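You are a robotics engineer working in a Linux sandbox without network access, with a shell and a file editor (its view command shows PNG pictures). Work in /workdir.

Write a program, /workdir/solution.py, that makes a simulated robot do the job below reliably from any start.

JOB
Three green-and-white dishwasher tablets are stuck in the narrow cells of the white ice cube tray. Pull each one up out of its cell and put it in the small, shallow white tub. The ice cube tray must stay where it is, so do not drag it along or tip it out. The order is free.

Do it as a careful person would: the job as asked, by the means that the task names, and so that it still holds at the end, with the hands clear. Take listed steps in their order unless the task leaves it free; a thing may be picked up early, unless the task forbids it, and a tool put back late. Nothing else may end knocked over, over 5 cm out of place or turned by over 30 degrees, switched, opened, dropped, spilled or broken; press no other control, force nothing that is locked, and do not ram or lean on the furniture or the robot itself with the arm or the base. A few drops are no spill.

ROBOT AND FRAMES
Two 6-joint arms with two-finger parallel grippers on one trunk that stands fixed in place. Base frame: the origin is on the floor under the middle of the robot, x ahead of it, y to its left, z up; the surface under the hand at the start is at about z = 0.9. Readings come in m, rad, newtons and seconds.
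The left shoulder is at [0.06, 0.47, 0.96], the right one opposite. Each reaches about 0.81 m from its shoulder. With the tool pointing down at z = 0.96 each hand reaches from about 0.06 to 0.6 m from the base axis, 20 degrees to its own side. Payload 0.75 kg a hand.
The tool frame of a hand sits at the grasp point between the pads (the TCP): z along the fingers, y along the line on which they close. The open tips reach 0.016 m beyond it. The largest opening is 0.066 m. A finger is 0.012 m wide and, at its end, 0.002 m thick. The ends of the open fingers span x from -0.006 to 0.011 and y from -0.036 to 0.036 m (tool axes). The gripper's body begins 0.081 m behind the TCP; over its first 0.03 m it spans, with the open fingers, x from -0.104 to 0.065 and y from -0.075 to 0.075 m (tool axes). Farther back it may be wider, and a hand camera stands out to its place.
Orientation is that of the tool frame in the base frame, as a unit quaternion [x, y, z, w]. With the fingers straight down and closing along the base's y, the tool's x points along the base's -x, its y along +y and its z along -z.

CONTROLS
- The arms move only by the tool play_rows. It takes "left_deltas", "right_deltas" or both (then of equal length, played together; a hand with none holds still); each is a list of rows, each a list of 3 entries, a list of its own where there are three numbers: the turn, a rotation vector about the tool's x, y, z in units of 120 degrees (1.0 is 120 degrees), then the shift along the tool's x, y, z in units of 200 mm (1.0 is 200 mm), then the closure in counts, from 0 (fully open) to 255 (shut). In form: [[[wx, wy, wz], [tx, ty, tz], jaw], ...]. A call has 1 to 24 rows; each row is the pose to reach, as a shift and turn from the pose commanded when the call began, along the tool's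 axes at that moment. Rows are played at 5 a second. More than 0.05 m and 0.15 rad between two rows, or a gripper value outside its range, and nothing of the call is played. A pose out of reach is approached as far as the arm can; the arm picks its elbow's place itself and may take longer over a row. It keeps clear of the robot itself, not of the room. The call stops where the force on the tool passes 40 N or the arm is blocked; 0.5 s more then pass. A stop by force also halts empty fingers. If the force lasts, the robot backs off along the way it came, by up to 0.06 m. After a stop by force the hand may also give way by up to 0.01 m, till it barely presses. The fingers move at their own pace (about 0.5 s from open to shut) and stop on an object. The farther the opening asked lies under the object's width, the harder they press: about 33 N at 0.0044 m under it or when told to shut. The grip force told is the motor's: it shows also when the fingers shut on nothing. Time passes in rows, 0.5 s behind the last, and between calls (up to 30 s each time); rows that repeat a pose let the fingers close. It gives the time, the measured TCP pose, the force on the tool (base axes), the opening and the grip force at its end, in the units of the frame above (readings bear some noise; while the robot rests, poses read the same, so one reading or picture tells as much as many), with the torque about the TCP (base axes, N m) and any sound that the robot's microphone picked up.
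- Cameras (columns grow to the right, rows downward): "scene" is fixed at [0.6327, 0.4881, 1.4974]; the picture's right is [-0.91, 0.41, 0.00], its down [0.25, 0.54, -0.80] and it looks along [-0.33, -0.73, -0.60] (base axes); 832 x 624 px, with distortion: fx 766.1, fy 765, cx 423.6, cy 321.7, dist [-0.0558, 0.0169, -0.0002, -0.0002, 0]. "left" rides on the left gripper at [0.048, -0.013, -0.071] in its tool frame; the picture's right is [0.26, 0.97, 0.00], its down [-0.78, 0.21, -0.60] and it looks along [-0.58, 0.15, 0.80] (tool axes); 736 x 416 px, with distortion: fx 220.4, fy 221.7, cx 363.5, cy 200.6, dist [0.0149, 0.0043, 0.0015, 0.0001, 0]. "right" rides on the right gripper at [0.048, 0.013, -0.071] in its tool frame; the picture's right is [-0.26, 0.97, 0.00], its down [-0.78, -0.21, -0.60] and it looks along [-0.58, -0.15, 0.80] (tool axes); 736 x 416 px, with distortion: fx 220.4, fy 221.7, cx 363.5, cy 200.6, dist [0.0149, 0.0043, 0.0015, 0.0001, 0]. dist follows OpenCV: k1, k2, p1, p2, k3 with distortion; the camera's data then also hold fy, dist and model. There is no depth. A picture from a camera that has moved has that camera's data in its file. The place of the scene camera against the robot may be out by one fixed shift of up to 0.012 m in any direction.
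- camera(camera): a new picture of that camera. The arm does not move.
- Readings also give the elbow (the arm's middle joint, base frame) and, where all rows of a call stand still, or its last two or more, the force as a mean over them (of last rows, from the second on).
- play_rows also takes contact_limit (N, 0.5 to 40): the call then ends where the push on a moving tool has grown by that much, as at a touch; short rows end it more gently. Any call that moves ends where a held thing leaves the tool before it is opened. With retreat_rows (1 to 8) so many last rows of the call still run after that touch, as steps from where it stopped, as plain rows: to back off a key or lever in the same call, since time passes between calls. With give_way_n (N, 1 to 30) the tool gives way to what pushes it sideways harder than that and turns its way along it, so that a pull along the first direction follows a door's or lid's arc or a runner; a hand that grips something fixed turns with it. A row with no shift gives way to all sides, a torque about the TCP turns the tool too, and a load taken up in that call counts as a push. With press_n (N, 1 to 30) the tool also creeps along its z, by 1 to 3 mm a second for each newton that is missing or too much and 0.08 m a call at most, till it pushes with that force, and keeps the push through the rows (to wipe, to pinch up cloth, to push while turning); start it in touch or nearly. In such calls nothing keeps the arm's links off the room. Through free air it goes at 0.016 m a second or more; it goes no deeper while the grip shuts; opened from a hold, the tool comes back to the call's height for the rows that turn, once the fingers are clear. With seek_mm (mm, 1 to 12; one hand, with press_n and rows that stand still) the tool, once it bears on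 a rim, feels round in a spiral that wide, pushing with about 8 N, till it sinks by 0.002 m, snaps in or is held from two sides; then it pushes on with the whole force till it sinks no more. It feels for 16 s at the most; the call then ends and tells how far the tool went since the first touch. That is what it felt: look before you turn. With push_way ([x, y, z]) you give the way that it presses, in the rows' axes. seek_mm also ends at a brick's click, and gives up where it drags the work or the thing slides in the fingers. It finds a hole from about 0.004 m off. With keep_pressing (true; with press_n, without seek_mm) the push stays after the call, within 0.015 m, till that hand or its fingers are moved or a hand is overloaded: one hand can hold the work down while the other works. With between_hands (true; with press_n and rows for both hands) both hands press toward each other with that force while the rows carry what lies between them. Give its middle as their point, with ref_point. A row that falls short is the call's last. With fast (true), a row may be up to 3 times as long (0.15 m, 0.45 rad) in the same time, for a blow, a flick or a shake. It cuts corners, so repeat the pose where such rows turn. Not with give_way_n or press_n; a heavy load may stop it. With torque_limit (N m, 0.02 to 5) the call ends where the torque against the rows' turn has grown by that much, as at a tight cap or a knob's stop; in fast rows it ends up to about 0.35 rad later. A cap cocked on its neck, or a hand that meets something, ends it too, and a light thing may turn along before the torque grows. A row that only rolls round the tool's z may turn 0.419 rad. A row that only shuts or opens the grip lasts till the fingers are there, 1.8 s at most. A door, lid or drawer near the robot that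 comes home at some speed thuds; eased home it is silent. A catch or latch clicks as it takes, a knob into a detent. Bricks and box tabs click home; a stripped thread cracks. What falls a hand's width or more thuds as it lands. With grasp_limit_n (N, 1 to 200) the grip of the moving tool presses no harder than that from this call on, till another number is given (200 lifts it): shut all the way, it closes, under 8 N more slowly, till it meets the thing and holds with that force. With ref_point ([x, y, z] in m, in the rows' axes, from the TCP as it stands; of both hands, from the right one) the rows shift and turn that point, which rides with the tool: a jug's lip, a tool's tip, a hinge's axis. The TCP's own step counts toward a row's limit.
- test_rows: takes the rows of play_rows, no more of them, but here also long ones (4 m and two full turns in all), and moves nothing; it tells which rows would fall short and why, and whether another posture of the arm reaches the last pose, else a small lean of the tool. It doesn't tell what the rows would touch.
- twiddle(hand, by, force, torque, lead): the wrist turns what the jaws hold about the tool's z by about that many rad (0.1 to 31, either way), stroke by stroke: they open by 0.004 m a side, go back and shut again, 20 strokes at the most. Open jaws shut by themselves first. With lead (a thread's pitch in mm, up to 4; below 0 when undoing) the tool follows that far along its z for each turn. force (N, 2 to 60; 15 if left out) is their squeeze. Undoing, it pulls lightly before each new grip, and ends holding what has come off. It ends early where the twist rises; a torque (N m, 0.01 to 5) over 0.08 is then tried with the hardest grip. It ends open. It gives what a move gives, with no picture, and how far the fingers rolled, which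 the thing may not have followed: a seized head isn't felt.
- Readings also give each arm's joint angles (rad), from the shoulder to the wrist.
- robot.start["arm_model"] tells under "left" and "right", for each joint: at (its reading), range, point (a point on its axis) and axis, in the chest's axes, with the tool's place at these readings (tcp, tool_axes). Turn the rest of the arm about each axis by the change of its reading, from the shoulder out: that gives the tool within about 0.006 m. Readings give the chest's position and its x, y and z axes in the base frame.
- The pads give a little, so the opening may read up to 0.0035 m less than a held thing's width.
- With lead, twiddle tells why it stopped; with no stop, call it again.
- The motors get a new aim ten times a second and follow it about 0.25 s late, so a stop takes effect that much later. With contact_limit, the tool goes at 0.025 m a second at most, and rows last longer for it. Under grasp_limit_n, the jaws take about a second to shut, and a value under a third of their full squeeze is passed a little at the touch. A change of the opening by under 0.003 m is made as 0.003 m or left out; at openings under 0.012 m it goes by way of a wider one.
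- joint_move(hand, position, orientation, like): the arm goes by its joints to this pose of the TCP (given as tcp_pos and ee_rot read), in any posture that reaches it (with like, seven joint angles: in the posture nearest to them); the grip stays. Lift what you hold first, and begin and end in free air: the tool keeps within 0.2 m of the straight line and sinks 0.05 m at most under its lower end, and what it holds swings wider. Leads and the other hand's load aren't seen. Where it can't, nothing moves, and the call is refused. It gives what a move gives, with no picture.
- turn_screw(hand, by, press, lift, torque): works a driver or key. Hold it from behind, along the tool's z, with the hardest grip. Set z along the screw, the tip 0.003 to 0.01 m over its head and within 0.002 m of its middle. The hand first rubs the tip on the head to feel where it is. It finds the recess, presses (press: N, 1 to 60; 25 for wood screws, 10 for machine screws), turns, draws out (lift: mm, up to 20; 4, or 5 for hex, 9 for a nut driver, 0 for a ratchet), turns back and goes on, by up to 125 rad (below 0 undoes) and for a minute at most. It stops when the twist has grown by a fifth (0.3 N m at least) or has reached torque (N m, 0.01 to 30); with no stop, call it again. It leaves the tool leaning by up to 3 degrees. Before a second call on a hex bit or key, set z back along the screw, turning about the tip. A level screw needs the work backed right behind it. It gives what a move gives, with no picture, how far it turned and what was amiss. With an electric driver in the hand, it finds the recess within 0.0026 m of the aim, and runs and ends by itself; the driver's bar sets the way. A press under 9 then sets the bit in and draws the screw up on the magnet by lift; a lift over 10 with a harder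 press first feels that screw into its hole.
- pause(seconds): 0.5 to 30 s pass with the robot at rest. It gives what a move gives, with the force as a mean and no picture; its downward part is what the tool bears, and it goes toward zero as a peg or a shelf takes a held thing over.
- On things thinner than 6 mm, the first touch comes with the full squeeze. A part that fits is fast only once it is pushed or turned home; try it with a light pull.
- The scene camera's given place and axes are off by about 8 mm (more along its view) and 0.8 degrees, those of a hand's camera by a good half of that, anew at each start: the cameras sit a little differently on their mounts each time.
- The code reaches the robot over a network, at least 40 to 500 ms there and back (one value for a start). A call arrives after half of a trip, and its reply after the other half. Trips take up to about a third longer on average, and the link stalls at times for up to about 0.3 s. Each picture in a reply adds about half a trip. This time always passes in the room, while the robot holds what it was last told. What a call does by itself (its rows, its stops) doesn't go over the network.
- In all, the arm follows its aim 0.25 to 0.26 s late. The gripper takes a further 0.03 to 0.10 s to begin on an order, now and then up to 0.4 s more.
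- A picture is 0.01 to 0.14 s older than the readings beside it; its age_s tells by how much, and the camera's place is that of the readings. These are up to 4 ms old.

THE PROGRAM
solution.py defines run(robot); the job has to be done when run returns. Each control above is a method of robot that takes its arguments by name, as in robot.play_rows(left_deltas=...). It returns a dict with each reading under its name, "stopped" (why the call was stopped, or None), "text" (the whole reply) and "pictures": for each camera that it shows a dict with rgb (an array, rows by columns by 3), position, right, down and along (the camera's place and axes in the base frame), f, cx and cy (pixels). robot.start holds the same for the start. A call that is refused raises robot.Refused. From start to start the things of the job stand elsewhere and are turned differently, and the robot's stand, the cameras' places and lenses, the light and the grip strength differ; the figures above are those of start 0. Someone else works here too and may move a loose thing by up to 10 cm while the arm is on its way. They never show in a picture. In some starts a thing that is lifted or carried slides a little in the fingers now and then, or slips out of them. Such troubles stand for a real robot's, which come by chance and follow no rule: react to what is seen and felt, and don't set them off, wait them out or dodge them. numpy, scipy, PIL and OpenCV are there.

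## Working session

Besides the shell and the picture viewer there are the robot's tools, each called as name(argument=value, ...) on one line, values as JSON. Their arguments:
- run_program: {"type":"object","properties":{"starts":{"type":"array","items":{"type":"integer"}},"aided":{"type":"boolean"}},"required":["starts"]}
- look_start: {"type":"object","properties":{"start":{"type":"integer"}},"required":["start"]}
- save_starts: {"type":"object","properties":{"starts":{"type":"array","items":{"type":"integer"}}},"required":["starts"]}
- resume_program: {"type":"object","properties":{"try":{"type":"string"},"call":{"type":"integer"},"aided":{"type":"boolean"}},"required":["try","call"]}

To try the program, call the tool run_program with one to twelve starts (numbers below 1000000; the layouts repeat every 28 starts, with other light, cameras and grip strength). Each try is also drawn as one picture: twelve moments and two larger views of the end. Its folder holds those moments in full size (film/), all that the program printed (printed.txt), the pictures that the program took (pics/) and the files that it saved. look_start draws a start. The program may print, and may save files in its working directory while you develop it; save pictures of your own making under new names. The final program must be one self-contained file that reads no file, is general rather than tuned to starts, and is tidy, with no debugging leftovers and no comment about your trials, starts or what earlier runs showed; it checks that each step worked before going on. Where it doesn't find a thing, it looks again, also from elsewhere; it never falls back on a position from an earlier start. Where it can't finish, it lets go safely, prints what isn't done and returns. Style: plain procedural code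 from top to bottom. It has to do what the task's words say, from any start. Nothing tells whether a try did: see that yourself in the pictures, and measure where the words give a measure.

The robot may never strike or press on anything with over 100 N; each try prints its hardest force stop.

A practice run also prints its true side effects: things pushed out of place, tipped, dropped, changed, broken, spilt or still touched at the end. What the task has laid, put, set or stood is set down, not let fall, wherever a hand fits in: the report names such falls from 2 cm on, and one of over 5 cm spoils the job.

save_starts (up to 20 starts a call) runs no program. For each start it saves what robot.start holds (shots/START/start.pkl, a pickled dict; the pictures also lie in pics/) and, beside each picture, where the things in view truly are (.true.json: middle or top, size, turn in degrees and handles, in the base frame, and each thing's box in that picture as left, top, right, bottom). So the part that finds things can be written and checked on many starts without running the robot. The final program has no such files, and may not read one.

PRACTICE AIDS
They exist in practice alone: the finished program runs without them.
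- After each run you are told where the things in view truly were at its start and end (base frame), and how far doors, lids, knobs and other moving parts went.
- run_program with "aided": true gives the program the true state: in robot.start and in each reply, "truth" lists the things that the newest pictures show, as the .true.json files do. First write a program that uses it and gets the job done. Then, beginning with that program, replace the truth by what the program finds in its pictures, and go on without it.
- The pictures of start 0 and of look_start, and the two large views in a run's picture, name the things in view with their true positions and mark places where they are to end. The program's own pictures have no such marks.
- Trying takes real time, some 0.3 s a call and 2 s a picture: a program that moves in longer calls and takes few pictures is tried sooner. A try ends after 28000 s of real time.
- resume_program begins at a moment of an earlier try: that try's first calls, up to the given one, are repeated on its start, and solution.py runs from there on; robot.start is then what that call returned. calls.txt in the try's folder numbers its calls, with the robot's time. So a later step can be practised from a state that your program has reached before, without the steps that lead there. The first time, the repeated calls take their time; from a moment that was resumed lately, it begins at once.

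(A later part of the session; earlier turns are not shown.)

run_program(starts=[1028,1029,1030,1031,1032,1033,1034,1035])

```text
start 1028: the program ran to its end; ended at 266 s after 263 calls; force stops 0; side effects: none; picture: runs/026_start1028/film.png
truly, at the start (base frame, m): dishwasher tablet middle [0.423, -0.103, 0.922], turned 80.0 degrees; tablet tub middle [0.572, -0.024, 0.917], turned 172.0 degrees; dishwasher tablet middle [0.404, -0.036, 0.922], turned 80.0 degrees; dishwasher tablet middle [0.385, 0.033, 0.922], turned 77.0 degrees; ice cube tray middle [0.385, -0.035, 0.916], turned 106.0 degrees; egg cup middle [0.37, 0.3, 0.931], turned -90.0 degrees; hob power key middle [0.304, -0.37, 0.906], slid to -0.0 (shut 0.0, open 0.002); hob minus key middle [0.304, -0.41, 0.906], slid to -0.0 (shut 0.0, open 0.002); hob plus key middle [0.304, -0.45, 0.906], slid to -0.0 (shut 0.0, open 0.002); kettle switch middle [0.64, 0.216, 0.938], turned to -0.0 degrees (shut 0.0, open 14.0); kettle lid middle [0.628, 0.334, 1.078], turned -104.0 degrees; hob one zone key middle [0.304, -0.51, 0.906], slid to -0.0 (shut 0.0, open 0.002); kettle middle [0.631, 0.344, 1.039], turned -104.0 degrees; top narrow drawer middle [0.487, 0.016, 0.739], slid to 0.0 (shut 0.0, open 0.4)
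truly, at the end (base frame, m): dishwasher tablet middle [0.601, -0.025, 0.922], turned 129.0 degrees; tablet tub middle [0.573, -0.023, 0.917], turned 172.0 degrees; dishwasher tablet middle [0.56, 0.0, 0.922], turned 129.0 degrees; dishwasher tablet middle [0.556, -0.042, 0.922], turned 16.0 degrees; ice cube tray middle [0.38, -0.033, 0.916], turned 106.0 degrees; hob power key middle [0.304, -0.37, 0.906], slid to -0.0 (shut 0.0, open 0.002); egg cup middle [0.37, 0.3, 0.931], turned -90.0 degrees; hob minus key middle [0.304, -0.41, 0.906], slid to -0.0 (shut 0.0, open 0.002); hob plus key middle [0.304, -0.45, 0.906], slid to -0.0 (shut 0.0, open 0.002); hob one zone key middle [0.304, -0.51, 0.906], slid to -0.0 (shut 0.0, open 0.002); cream dishwasher programme dial middle [0.257, 0.355, 0.739], turned to 90.0 degrees (shut 0.0, open 135.0); hob two zone key middle [0.304, -0.55, 0.906], slid to -0.0 (shut 0.0, open 0.002)
truly, parts that move: hob power key slides from 0 (shut) to 2 (open) mm: -0 at the start, -0 to -0 on the way, -0 at the end; hob minus key slides from 0 (shut) to 2 (open) mm: -0 at the start, -0 to -0 on the way, -0 at the end; hob plus key slides from 0 (shut) to 2 (open) mm: -0 at the start, -0 to -0 on the way, -0 at the end; kettle switch turns from 0 (shut) to 14 (open) degrees: -0 at the start, -0 to -0 on the way, -0 at the end; hob one zone key slides from 0 (shut) to 2 (open) mm: -0 at the start, -0 to -0 on the way, -0 at the end; top narrow drawer slides from 0 (shut) to 400 (open) mm: 0 at the start, 0 to 0 on the way, 0 at the end; hob two zone key slides from 0 (shut) to 2 (open) mm: -0 at the start, -0 to -0 on the way, -0 at the end; cream dishwasher programme dial turns from 0 (shut) to 135 (open) degrees: 90 at the start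, 90 to 90 on the way, 90 at the end
All three tablets are in the tub.

start 1029: the program ran to its end; ended at 267 s after 234 calls; force stops 0; side effects: none; picture: runs/026_start1029/film.png
truly, at the start (base frame, m): dishwasher tablet middle [0.389, -0.004, 0.922], turned -115.0 degrees; tablet tub middle [0.552, 0.028, 0.917], turned 3.0 degrees; dishwasher tablet middle [0.39, -0.074, 0.922], turned -115.0 degrees; dishwasher tablet middle [0.391, -0.145, 0.922], turned -118.0 degrees; ice cube tray middle [0.408, -0.079, 0.916], turned -89.0 degrees; egg cup middle [0.37, 0.25, 0.931], turned -90.0 degrees; hob power key middle [0.304, -0.42, 0.906], slid to -0.0 (shut 0.0, open 0.002); hob minus key middle [0.304, -0.46, 0.906], slid to -0.0 (shut 0.0, open 0.002); hob plus key middle [0.304, -0.5, 0.906], slid to -0.0 (shut 0.0, open 0.002); kettle lid middle [0.628, 0.284, 1.078], turned -104.0 degrees; kettle switch middle [0.64, 0.166, 0.938], turned to -0.0 degrees (shut 0.0, open 14.0); kettle middle [0.63, 0.294, 1.039], turned -104.0 degrees; hob one zone key middle [0.304, -0.56, 0.906], slid to -0.0 (shut 0.0, open 0.002); saucepan lid middle [0.685, -0.335, 1.021], turned -115.0 degrees; cream dishwasher programme dial middle [0.257, 0.305, 0.739], turned to 90.0 degrees (shut 0.0, open 135.0)
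truly, at the end (base frame, m): dishwasher tablet middle [0.547, 0.027, 0.922], turned -61.0 degrees; tablet tub middle [0.552, 0.028, 0.917], turned 3.0 degrees; dishwasher tablet middle [0.515, 0.022, 0.917], turned -130.0 degrees; dishwasher tablet middle [0.551, 0.002, 0.917], turned -130.0 degrees; ice cube tray middle [0.407, -0.084, 0.916], turned -89.0 degrees; egg cup middle [0.37, 0.25, 0.931], turned -90.0 degrees; hob power key middle [0.304, -0.42, 0.906], slid to -0.0 (shut 0.0, open 0.002); hob minus key middle [0.304, -0.46, 0.906], slid to -0.0 (shut 0.0, open 0.002); hob plus key middle [0.304, -0.5, 0.906], slid to -0.0 (shut 0.0, open 0.002); cream dishwasher programme dial middle [0.257, 0.305, 0.739], turned to 90.0 degrees (shut 0.0, open 135.0); hob one zone key middle [0.304, -0.56, 0.906], slid to -0.0 (shut 0.0, open 0.002)
truly, parts that move: hob power key slides from 0 (shut) to 2 (open) mm: -0 at the start, -0 to -0 on the way, -0 at the end; hob minus key slides from 0 (shut) to 2 (open) mm: -0 at the start, -0 to -0 on the way, -0 at the end; hob plus key slides from 0 (shut) to 2 (open) mm: -0 at the start, -0 to -0 on the way, -0 at the end; kettle switch turns from 0 (shut) to 14 (open) degrees: -0 at the start, -0 to -0 on the way, -0 at the end; hob one zone key slides from 0 (shut) to 2 (open) mm: -0 at the start, -0 to -0 on the way, -0 at the end; cream dishwasher programme dial turns from 0 (shut) to 135 (open) degrees: 90 at the start, 90 to 90 on the way, 90 at the end; top narrow drawer slides from 0 (shut) to 400 (open) mm: 0 at the start, 0 to 0 on the way, 0 at the end; second narrow drawer slides from 0 (shut) to 400 (open) mm: 0 at the start, 0 to 0 on the way, 0 at the end
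All three tablets are in the tub.

start 1030: the program ran to its end; ended at 266 s after 240 calls; force stops 0; side effects: none; picture: runs/026_start1030/film.png
truly, at the start (base frame, m): dishwasher tablet middle [0.364, -0.122, 0.922], turned 45.0 degrees; tablet tub middle [0.549, -0.022, 0.917], turned 13.0 degrees; dishwasher tablet middle [0.387, -0.056, 0.922], turned 45.0 degrees; dishwasher tablet middle [0.411, 0.011, 0.922], turned 42.0 degrees; ice cube tray middle [0.372, -0.045, 0.916], turned 71.0 degrees; egg cup middle [0.37, 0.2, 0.931], turned -90.0 degrees; hob power key middle [0.304, -0.47, 0.906], slid to -0.0 (shut 0.0, open 0.002); kettle lid middle [0.628, 0.234, 1.078], turned -104.0 degrees; kettle middle [0.631, 0.244, 1.039], turned -104.0 degrees; hob minus key middle [0.304, -0.51, 0.906], slid to -0.0 (shut 0.0, open 0.002); kettle switch middle [0.64, 0.116, 0.938], turned to -0.0 degrees (shut 0.0, open 14.0); cream dishwasher programme dial middle [0.257, 0.255, 0.739], turned to 90.0 degrees (shut 0.0, open 135.0); top narrow drawer middle [0.487, -0.084, 0.739], slid to 0.0 (shut 0.0, open 0.4); hob plus key middle [0.304, -0.55, 0.906], slid to -0.0 (shut 0.0, open 0.002); kettle base middle [0.628, 0.234, 0.911], turned -104.0 degrees; saucepan lid middle [0.685, -0.385, 1.021], turned -115.0 degrees
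truly, at the end (base frame, m): dishwasher tablet middle [0.586, -0.016, 0.922], turned 131.0 degrees; tablet tub middle [0.549, -0.022, 0.917], turned 13.0 degrees; dishwasher tablet middle [0.537, 0.0, 0.922], turned 131.0 degrees; dishwasher tablet middle [0.528, -0.052, 0.922], turned 42.0 degrees; ice cube tray middle [0.37, -0.044, 0.916], turned 71.0 degrees; egg cup middle [0.37, 0.2, 0.931], turned -90.0 degrees; hob power key middle [0.304, -0.47, 0.906], slid to -0.0 (shut 0.0, open 0.002); cream dishwasher programme dial middle [0.257, 0.255, 0.739], turned to 90.0 degrees (shut 0.0, open 135.0); hob minus key middle [0.304, -0.51, 0.906], slid to -0.0 (shut 0.0, open 0.002); hob plus key middle [0.304, -0.55, 0.906], slid to -0.0 (shut 0.0, open 0.002)
truly, parts that move: hob power key slides from 0 (shut) to 2 (open) mm: -0 at the start, -0 to -0 on the way, -0 at the end; hob minus key slides from 0 (shut) to 2 (open) mm: -0 at the start, -0 to -0 on the way, -0 at the end; kettle switch turns from 0 (shut) to 14 (open) degrees: -0 at the start, -0 to -0 on the way, -0 at the end; cream dishwasher programme dial turns from 0 (shut) to 135 (open) degrees: 90 at the start, 90 to 90 on the way, 90 at the end; top narrow drawer slides from 0 (shut) to 400 (open) mm: 0 at the start, 0 to 0 on the way, 0 at the end; hob plus key slides from 0 (shut) to 2 (open) mm: -0 at the start, -0 to -0 on the way, -0 at the end; second narrow drawer slides from 0 (shut) to 400 (open) mm: 0 at the start, 0 to 0 on the way, 0 at the end
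All three tablets are in the tub.

start 1031: the program ran to its end; ended at 244 s after 241 calls; force stops 0; side effects: none; picture: runs/026_start1031/film.png
truly, at the start (base frame, m): dishwasher tablet middle [0.445, 0.029, 0.922], turned 163.0 degrees; tablet tub middle [0.603, 0.023, 0.917], turned -84.0 degrees; dishwasher tablet middle [0.375, 0.025, 0.922], turned 168.0 degrees; dishwasher tablet middle [0.305, 0.022, 0.922], turned 163.0 degrees; ice cube tray middle [0.371, 0.007, 0.916], turned -178.0 degrees; egg cup middle [0.37, 0.25, 0.931], turned -90.0 degrees; kettle lid middle [0.628, 0.284, 1.078], turned -104.0 degrees; kettle middle [0.63, 0.294, 1.039], turned -104.0 degrees; hob power key middle [0.304, -0.42, 0.906], slid to -0.0 (shut 0.0, open 0.002); kettle switch middle [0.64, 0.166, 0.938], turned to -0.0 degrees (shut 0.0, open 14.0); kettle base middle [0.628, 0.284, 0.911], turned -104.0 degrees; cream dishwasher programme dial middle [0.257, 0.305, 0.739], turned to 90.0 degrees (shut 0.0, open 135.0); hob minus key middle [0.304, -0.46, 0.906], slid to -0.0 (shut 0.0, open 0.002); top narrow drawer middle [0.487, -0.034, 0.739], slid to 0.0 (shut 0.0, open 0.4); hob plus key middle [0.304, -0.5, 0.906], slid to -0.0 (shut 0.0, open 0.002)
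truly, at the end (base frame, m): dishwasher tablet middle [0.592, 0.035, 0.922], turned -128.0 degrees; tablet tub middle [0.603, 0.023, 0.917], turned -84.0 degrees; dishwasher tablet middle [0.604, 0.0, 0.922], turned 125.0 degrees; dishwasher tablet middle [0.628, 0.04, 0.922], turned -128.0 degrees; ice cube tray middle [0.366, 0.008, 0.916], turned -178.0 degrees; egg cup middle [0.37, 0.25, 0.931], turned -90.0 degrees; hob power key middle [0.304, -0.42, 0.906], slid to -0.0 (shut 0.0, open 0.002); hob minus key middle [0.304, -0.46, 0.906], slid to -0.0 (shut 0.0, open 0.002); cream dishwasher programme dial middle [0.257, 0.305, 0.739], turned to 90.0 degrees (shut 0.0, open 135.0); hob plus key middle [0.304, -0.5, 0.906], slid to -0.0 (shut 0.0, open 0.002)
truly, parts that move: hob power key slides from 0 (shut) to 2 (open) mm: -0 at the start, -0 to -0 on the way, -0 at the end; kettle switch turns from 0 (shut) to 14 (open) degrees: -0 at the start, -0 to -0 on the way, -0 at the end; cream dishwasher programme dial turns from 0 (shut) to 135 (open) degrees: 90 at the start, 90 to 90 on the way, 90 at the end; hob minus key slides from 0 (shut) to 2 (open) mm: -0 at the start, -0 to -0 on the way, -0 at the end; top narrow drawer slides from 0 (shut) to 400 (open) mm: 0 at the start, 0 to 0 on the way, 0 at the end; hob plus key slides from 0 (shut) to 2 (open) mm: -0 at the start, -0 to -0 on the way, -0 at the end; hob one zone key slides from 0 (shut) to 2 (open) mm: -0 at the start, -0 to -0 on the way, -0 at the end; second narrow drawer slides from 0 (shut) to 400 (open) mm: 0 at the start, 0 to 0 on the way, 0 at the end
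All three tablets are in the tub.

start 1032: the program ran to its end; ended at 259 s after 253 calls; force stops 0; side effects: none; picture: runs/026_start1032/film.png
truly, at the start (base frame, m): dishwasher tablet middle [0.357, -0.147, 0.922], turned 41.0 degrees; tablet tub middle [0.563, -0.048, 0.917], turned 156.0 degrees; dishwasher tablet middle [0.384, -0.082, 0.922], turned 41.0 degrees; dishwasher tablet middle [0.412, -0.017, 0.922], turned 38.0 degrees; ice cube tray middle [0.37, -0.07, 0.916], turned 68.0 degrees; egg cup middle [0.37, 0.25, 0.931], turned -90.0 degrees; hob power key middle [0.304, -0.42, 0.906], slid to -0.0 (shut 0.0, open 0.002); hob minus key middle [0.304, -0.46, 0.906], slid to -0.0 (shut 0.0, open 0.002); hob plus key middle [0.304, -0.5, 0.906], slid to -0.0 (shut 0.0, open 0.002); kettle switch middle [0.64, 0.166, 0.938], turned to -0.0 degrees (shut 0.0, open 14.0); saucepan lid middle [0.685, -0.335, 1.021], turned -115.0 degrees; kettle lid middle [0.628, 0.284, 1.078], turned -104.0 degrees; hob one zone key middle [0.304, -0.56, 0.906], slid to -0.0 (shut 0.0, open 0.002); kettle middle [0.63, 0.294, 1.039], turned -104.0 degrees; top narrow drawer middle [0.487, -0.034, 0.739], slid to 0.0 (shut 0.0, open 0.4); saucepan middle [0.65, -0.41, 0.955], turned -115.0 degrees
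truly, at the end (base frame, m): dishwasher tablet middle [0.591, -0.057, 0.922], turned 134.0 degrees; tablet tub middle [0.563, -0.048, 0.917], turned 156.0 degrees; dishwasher tablet middle [0.554, -0.018, 0.922], turned 134.0 degrees; dishwasher tablet middle [0.526, -0.065, 0.922], turned 43.0 degrees; ice cube tray middle [0.37, -0.065, 0.916], turned 68.0 degrees; egg cup middle [0.37, 0.25, 0.931], turned -90.0 degrees; hob power key middle [0.304, -0.42, 0.906], slid to -0.0 (shut 0.0, open 0.002); hob minus key middle [0.304, -0.46, 0.906], slid to -0.0 (shut 0.0, open 0.002); hob plus key middle [0.304, -0.5, 0.906], slid to -0.0 (shut 0.0, open 0.002); cream dishwasher programme dial middle [0.257, 0.305, 0.739], turned to 90.0 degrees (shut 0.0, open 135.0); hob one zone key middle [0.304, -0.56, 0.906], slid to -0.0 (shut 0.0, open 0.002)
truly, parts that move: hob power key slides from 0 (shut) to 2 (open) mm: -0 at the start, -0 to -0 on the way, -0 at the end; hob minus key slides from 0 (shut) to 2 (open) mm: -0 at the start, -0 to -0 on the way, -0 at the end; hob plus key slides from 0 (shut) to 2 (open) mm: -0 at the start, -0 to -0 on the way, -0 at the end; kettle switch turns from 0 (shut) to 14 (open) degrees: -0 at the start, -0 to -0 on the way, -0 at the end; hob one zone key slides from 0 (shut) to 2 (open) mm: -0 at the start, -0 to -0 on the way, -0 at the end; top narrow drawer slides from 0 (shut) to 400 (open) mm: 0 at the start, 0 to 0 on the way, 0 at the end; cream dishwasher programme dial turns from 0 (shut) to 135 (open) degrees: 90 at the start, 90 to 90 on the way, 90 at the end; second narrow drawer slides from 0 (shut) to 400 (open) mm: 0 at the start, 0 to 0 on the way, 0 at the end
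All three tablets are in the tub.

start 1033: the program ran to its end; ended at 321 s after 276 calls; force stops 0; side effects: none; picture: runs/026_start1033/film.png
truly, at the start (base frame, m): dishwasher tablet middle [0.404, 0.015, 0.922], turned -153.0 degrees; tablet tub middle [0.582, -0.023, 0.917], turned -1.0 degrees; dishwasher tablet middle [0.362, -0.041, 0.922], turned -153.0 degrees; dishwasher tablet middle [0.319, -0.098, 0.922], turned -156.0 degrees; ice cube tray middle [0.373, -0.056, 0.916], turned -127.0 degrees; egg cup middle [0.37, 0.25, 0.931], turned -90.0 degrees; hob power key middle [0.304, -0.42, 0.906], slid to -0.0 (shut 0.0, open 0.002); hob minus key middle [0.304, -0.46, 0.906], slid to -0.0 (shut 0.0, open 0.002); kettle lid middle [0.628, 0.284, 1.078], turned -104.0 degrees; kettle switch middle [0.64, 0.166, 0.938], turned to -0.0 degrees (shut 0.0, open 14.0); kettle middle [0.631, 0.294, 1.039], turned -104.0 degrees; hob plus key middle [0.304, -0.5, 0.906], slid to -0.0 (shut 0.0, open 0.002); cream dishwasher programme dial middle [0.257, 0.305, 0.739], turned to 90.0 degrees (shut 0.0, open 135.0); top narrow drawer middle [0.487, -0.034, 0.739], slid to 0.0 (shut 0.0, open 0.4)
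truly, at the end (base frame, m): dishwasher tablet middle [0.567, -0.034, 0.922], turned -123.0 degrees; tablet tub middle [0.578, -0.021, 0.917], turned -1.0 degrees; dishwasher tablet middle [0.538, -0.012, 0.917], turned -122.0 degrees; dishwasher tablet middle [0.594, -0.048, 0.917], turned -139.0 degrees; ice cube tray middle [0.371, -0.059, 0.916], turned -126.0 degrees; egg cup middle [0.37, 0.25, 0.931], turned -90.0 degrees; hob power key middle [0.304, -0.42, 0.906], slid to -0.0 (shut 0.0, open 0.002); hob minus key middle [0.304, -0.46, 0.906], slid to -0.0 (shut 0.0, open 0.002); hob plus key middle [0.304, -0.5, 0.906], slid to -0.0 (shut 0.0, open 0.002); cream dishwasher programme dial middle [0.257, 0.305, 0.739], turned to 90.0 degrees (shut 0.0, open 135.0); hob one zone key middle [0.304, -0.56, 0.906], slid to -0.0 (shut 0.0, open 0.002)
truly, parts that move: hob power key slides from 0 (shut) to 2 (open) mm: -0 at the start, -0 to -0 on the way, -0 at the end; hob minus key slides from 0 (shut) to 2 (open) mm: -0 at the start, -0 to -0 on the way, -0 at the end; kettle switch turns from 0 (shut) to 14 (open) degrees: -0 at the start, -0 to -0 on the way, -0 at the end; hob plus key slides from 0 (shut) to 2 (open) mm: -0 at the start, -0 to -0 on the way, -0 at the end; cream dishwasher programme dial turns from 0 (shut) to 135 (open) degrees: 90 at the start, 90 to 90 on the way, 90 at the end; top narrow drawer slides from 0 (shut) to 400 (open) mm: 0 at the start, 0 to 0 on the way, 0 at the end; hob one zone key slides from 0 (shut) to 2 (open) mm: -0 at the start, -0 to -0 on the way, -0 at the end; second narrow drawer slides from 0 (shut) to 400 (open) mm: 0 at the start, 0 to 0 on the way, 0 at the end
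All three tablets are in the tub.

start 1034: the program ran to its end; ended at 242 s after 262 calls; force stops 0; side effects: none; picture: runs/026_start1034/film.png
truly, at the start (base frame, m): dishwasher tablet middle [0.342, -0.066, 0.922], turned 58.0 degrees; tablet tub middle [0.552, 0.118, 0.917], turned 96.0 degrees; dishwasher tablet middle [0.35, 0.003, 0.922], turned 58.0 degrees; dishwasher tablet middle [0.358, 0.074, 0.922], turned 55.0 degrees; ice cube tray middle [0.333, 0.011, 0.916], turned 84.0 degrees; egg cup middle [0.37, 0.3, 0.931], turned -90.0 degrees; kettle lid middle [0.628, 0.334, 1.078], turned -104.0 degrees; hob power key middle [0.304, -0.37, 0.906], slid to -0.0 (shut 0.0, open 0.002); kettle middle [0.631, 0.344, 1.039], turned -104.0 degrees; kettle switch middle [0.64, 0.216, 0.938], turned to -0.0 degrees (shut 0.0, open 14.0); hob minus key middle [0.304, -0.41, 0.906], slid to -0.0 (shut 0.0, open 0.002); kettle base middle [0.628, 0.334, 0.911], turned -104.0 degrees; hob plus key middle [0.304, -0.45, 0.906], slid to -0.0 (shut 0.0, open 0.002); top narrow drawer middle [0.487, 0.016, 0.739], slid to 0.0 (shut 0.0, open 0.4)
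truly, at the end (base frame, m): dishwasher tablet middle [0.539, 0.127, 0.922], turned 61.0 degrees; tablet tub middle [0.552, 0.118, 0.917], turned 96.0 degrees; dishwasher tablet middle [0.543, 0.089, 0.922], turned 59.0 degrees; dishwasher tablet middle [0.56, 0.142, 0.922], turned 60.0 degrees; ice cube tray middle [0.333, 0.016, 0.916], turned 84.0 degrees; egg cup middle [0.37, 0.3, 0.931], turned -90.0 degrees; hob power key middle [0.304, -0.37, 0.906], slid to -0.0 (shut 0.0, open 0.002); hob minus key middle [0.304, -0.41, 0.906], slid to -0.0 (shut 0.0, open 0.002); hob plus key middle [0.304, -0.45, 0.906], slid to -0.0 (shut 0.0, open 0.002); hob one zone key middle [0.304, -0.51, 0.906], slid to -0.0 (shut 0.0, open 0.002); cream dishwasher programme dial middle [0.257, 0.355, 0.739], turned to 90.0 degrees (shut 0.0, open 135.0); hob two zone key middle [0.304, -0.55, 0.906], slid to -0.0 (shut 0.0, open 0.002)
truly, parts that move: hob power key slides from 0 (shut) to 2 (open) mm: -0 at the start, -0 to -0 on the way, -0 at the end; kettle switch turns from 0 (shut) to 14 (open) degrees: -0 at the start, -0 to -0 on the way, -0 at the end; hob minus key slides from 0 (shut) to 2 (open) mm: -0 at the start, -0 to -0 on the way, -0 at the end; hob plus key slides from 0 (shut) to 2 (open) mm: -0 at the start, -0 to -0 on the way, -0 at the end; top narrow drawer slides from 0 (shut) to 400 (open) mm: 0 at the start, 0 to 0 on the way, 0 at the end; hob one zone key slides from 0 (shut) to 2 (open) mm: -0 at the start, -0 to -0 on the way, -0 at the end; hob two zone key slides from 0 (shut) to 2 (open) mm: -0 at the start, -0 to -0 on the way, -0 at the end; cream dishwasher programme dial turns from 0 (shut) to 135 (open) degrees: 90 at the start, 90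 to 90 on the way, 90 at the end
All three tablets are in the tub.

start 1035: the program ran to its end; ended at 253 s after 252 calls; force stops 0; side effects: none; picture: runs/026_start1035/film.png
truly, at the start (base frame, m): dishwasher tablet middle [0.33, 0.083, 0.922], turned -120.0 degrees; tablet tub middle [0.526, -0.047, 0.917], turned -84.0 degrees; dishwasher tablet middle [0.326, 0.013, 0.922], turned -120.0 degrees; dishwasher tablet middle [0.321, -0.058, 0.922], turned -123.0 degrees; ice cube tray middle [0.343, 0.006, 0.916], turned -93.0 degrees; egg cup middle [0.37, 0.25, 0.931], turned -90.0 degrees; hob power key middle [0.304, -0.42, 0.906], slid to -0.0 (shut 0.0, open 0.002); kettle lid middle [0.628, 0.284, 1.078], turned -104.0 degrees; kettle switch middle [0.64, 0.166, 0.938], turned to -0.0 degrees (shut 0.0, open 14.0); hob minus key middle [0.304, -0.46, 0.906], slid to -0.0 (shut 0.0, open 0.002); kettle middle [0.631, 0.294, 1.039], turned -104.0 degrees; cream dishwasher programme dial middle [0.257, 0.305, 0.739], turned to 90.0 degrees (shut 0.0, open 135.0); top narrow drawer middle [0.487, -0.034, 0.739], slid to 0.0 (shut 0.0, open 0.4); hob plus key middle [0.304, -0.5, 0.906], slid to -0.0 (shut 0.0, open 0.002)
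truly, at the end (base frame, m): dishwasher tablet middle [0.505, -0.055, 0.917], turned 132.0 degrees; tablet tub middle [0.526, -0.047, 0.917], turned -84.0 degrees; dishwasher tablet middle [0.547, -0.07, 0.922], turned -48.0 degrees; dishwasher tablet middle [0.526, -0.013, 0.922], turned -48.0 degrees; ice cube tray middle [0.342, 0.005, 0.916], turned -93.0 degrees; egg cup middle [0.37, 0.25, 0.931], turned -90.0 degrees; hob power key middle [0.304, -0.42, 0.906], slid to -0.0 (shut 0.0, open 0.002); hob minus key middle [0.304, -0.46, 0.906], slid to -0.0 (shut 0.0, open 0.002); cream dishwasher programme dial middle [0.257, 0.305, 0.739], turned to 90.0 degrees (shut 0.0, open 135.0); hob plus key middle [0.304, -0.5, 0.906], slid to -0.0 (shut 0.0, open 0.002); hob one zone key middle [0.304, -0.56, 0.906], slid to -0.0 (shut 0.0, open 0.002)
truly, parts that move: hob power key slides from 0 (shut) to 2 (open) mm: -0 at the start, -0 to -0 on the way, -0 at the end; kettle switch turns from 0 (shut) to 14 (open) degrees: -0 at the start, -0 to -0 on the way, -0 at the end; hob minus key slides from 0 (shut) to 2 (open) mm: -0 at the start, -0 to -0 on the way, -0 at the end; cream dishwasher programme dial turns from 0 (shut) to 135 (open) degrees: 90 at the start, 90 to 90 on the way, 90 at the end; top narrow drawer slides from 0 (shut) to 400 (open) mm: 0 at the start, 0 to 0 on the way, 0 at the end; hob plus key slides from 0 (shut) to 2 (open) mm: -0 at the start, -0 to -0 on the way, -0 at the end; hob one zone key slides from 0 (shut) to 2 (open) mm: -0 at the start, -0 to -0 on the way, -0 at the end; second narrow drawer slides from 0 (shut) to 400 (open) mm: 0 at the start, 0 to 0 on the way, 0 at the end
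Not done: 2 of 3 tablets are seen in the tub, 0 outside it.
```

```bash
cd /workdir && md5sum solution.py release_v1.py && python3 lastfilm.py 025 && cp pics/m.png pics/m025.png && python3 lastfilm.py 026 && cp pics/m.png pics/m026.png; cat lastfilm.py; ls runs | tail -30
```

```text
eecb5022ec01ea339402b59077bf62d4  solution.py
eecb5022ec01ea339402b59077bf62d4  release_v1.py
runs/025_start1020 (400, 640) pics 42 All three tablets are in the tub.
runs/025_start1021 (400, 640) pics 41 All three tablets are in the tub.
runs/025_start1022 (400, 640) pics 41 All three tablets are in the tub.
runs/025_start1023 (400, 640) pics 42 All three tablets are in the tub.
runs/025_start1024 (400, 640) pics 42 All three tablets are in the tub.
runs/025_start1025 (400, 640) pics 45 All three tablets are in the tub.
runs/025_start1026 (400, 640) pics 42 All three tablets are in the tub.
runs/025_start1027 (400, 640) pics 42 All three tablets are in the tub.
runs/026_start1028 (400, 640) pics 47 All three tablets are in the tub.
runs/026_start1029 (400, 640) pics 41 All three tablets are in the tub.
runs/026_start1030 (400, 640) pics 44 All three tablets are in the tub.
runs/026_start1031 (400, 640) pics 43 All three tablets are in the tub.
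runs/026_start1032 (400, 640) pics 49 All three tablets are in the tub.
runs/026_start1033 (400, 640) pics 47 All three tablets are in the tub.
runs/026_start1034 (400, 640) pics 41 All three tablets are in the tub.
runs/026_start1035 (400, 640) pics 48 Not done: 2 of 3 tablets are seen in the tub, 0 outside it.
"""python3 lastfilm.py RUNPREFIX...: the last film frame of each run, and signs of slips in calls.txt"""
import sys,glob,cv2,numpy as np
ims=[]
for d in sorted(sum([glob.glob('runs/%s*'%a) for a in sys.argv[1:]],[])):
    im=cv2.imread(sorted(glob.glob(d+'/film/*.png'))[-1]);h,w=im.shape[:2]
    im=cv2.resize(im,(480,360),interpolation=cv2.INTER_AREA);cv2.putText(im,d.split('start')[1],(4,22),0,.8,(0,0,255),2);ims.append(im)
    print(d,(h,w),'pics',len(glob.glob(d+'/pics/*.png')),open(d+'/printed.txt').read().strip())
while len(ims)%4: ims.append(ims[0]*0)
cv2.imwrite('pics/m.png',np.vstack([np.hstack(ims[k:k+4]) for k in range(0,len(ims),4)]))
023_start420
023_start421
024_start1008
024_start1009
024_start1010
024_start1011
024_start1012
024_start1013
024_start1014
024_start1015
024_start1016
024_start1017
024_start1018
024_start1019
025_start1020
025_start1021
025_start1022
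025_start1023
025_start1024
025_start1025
025_start1026
025_start1027
026_start1028
026_start1029
026_start1030
026_start1031
026_start1032
026_start1033
026_start1034
026_start1035
```

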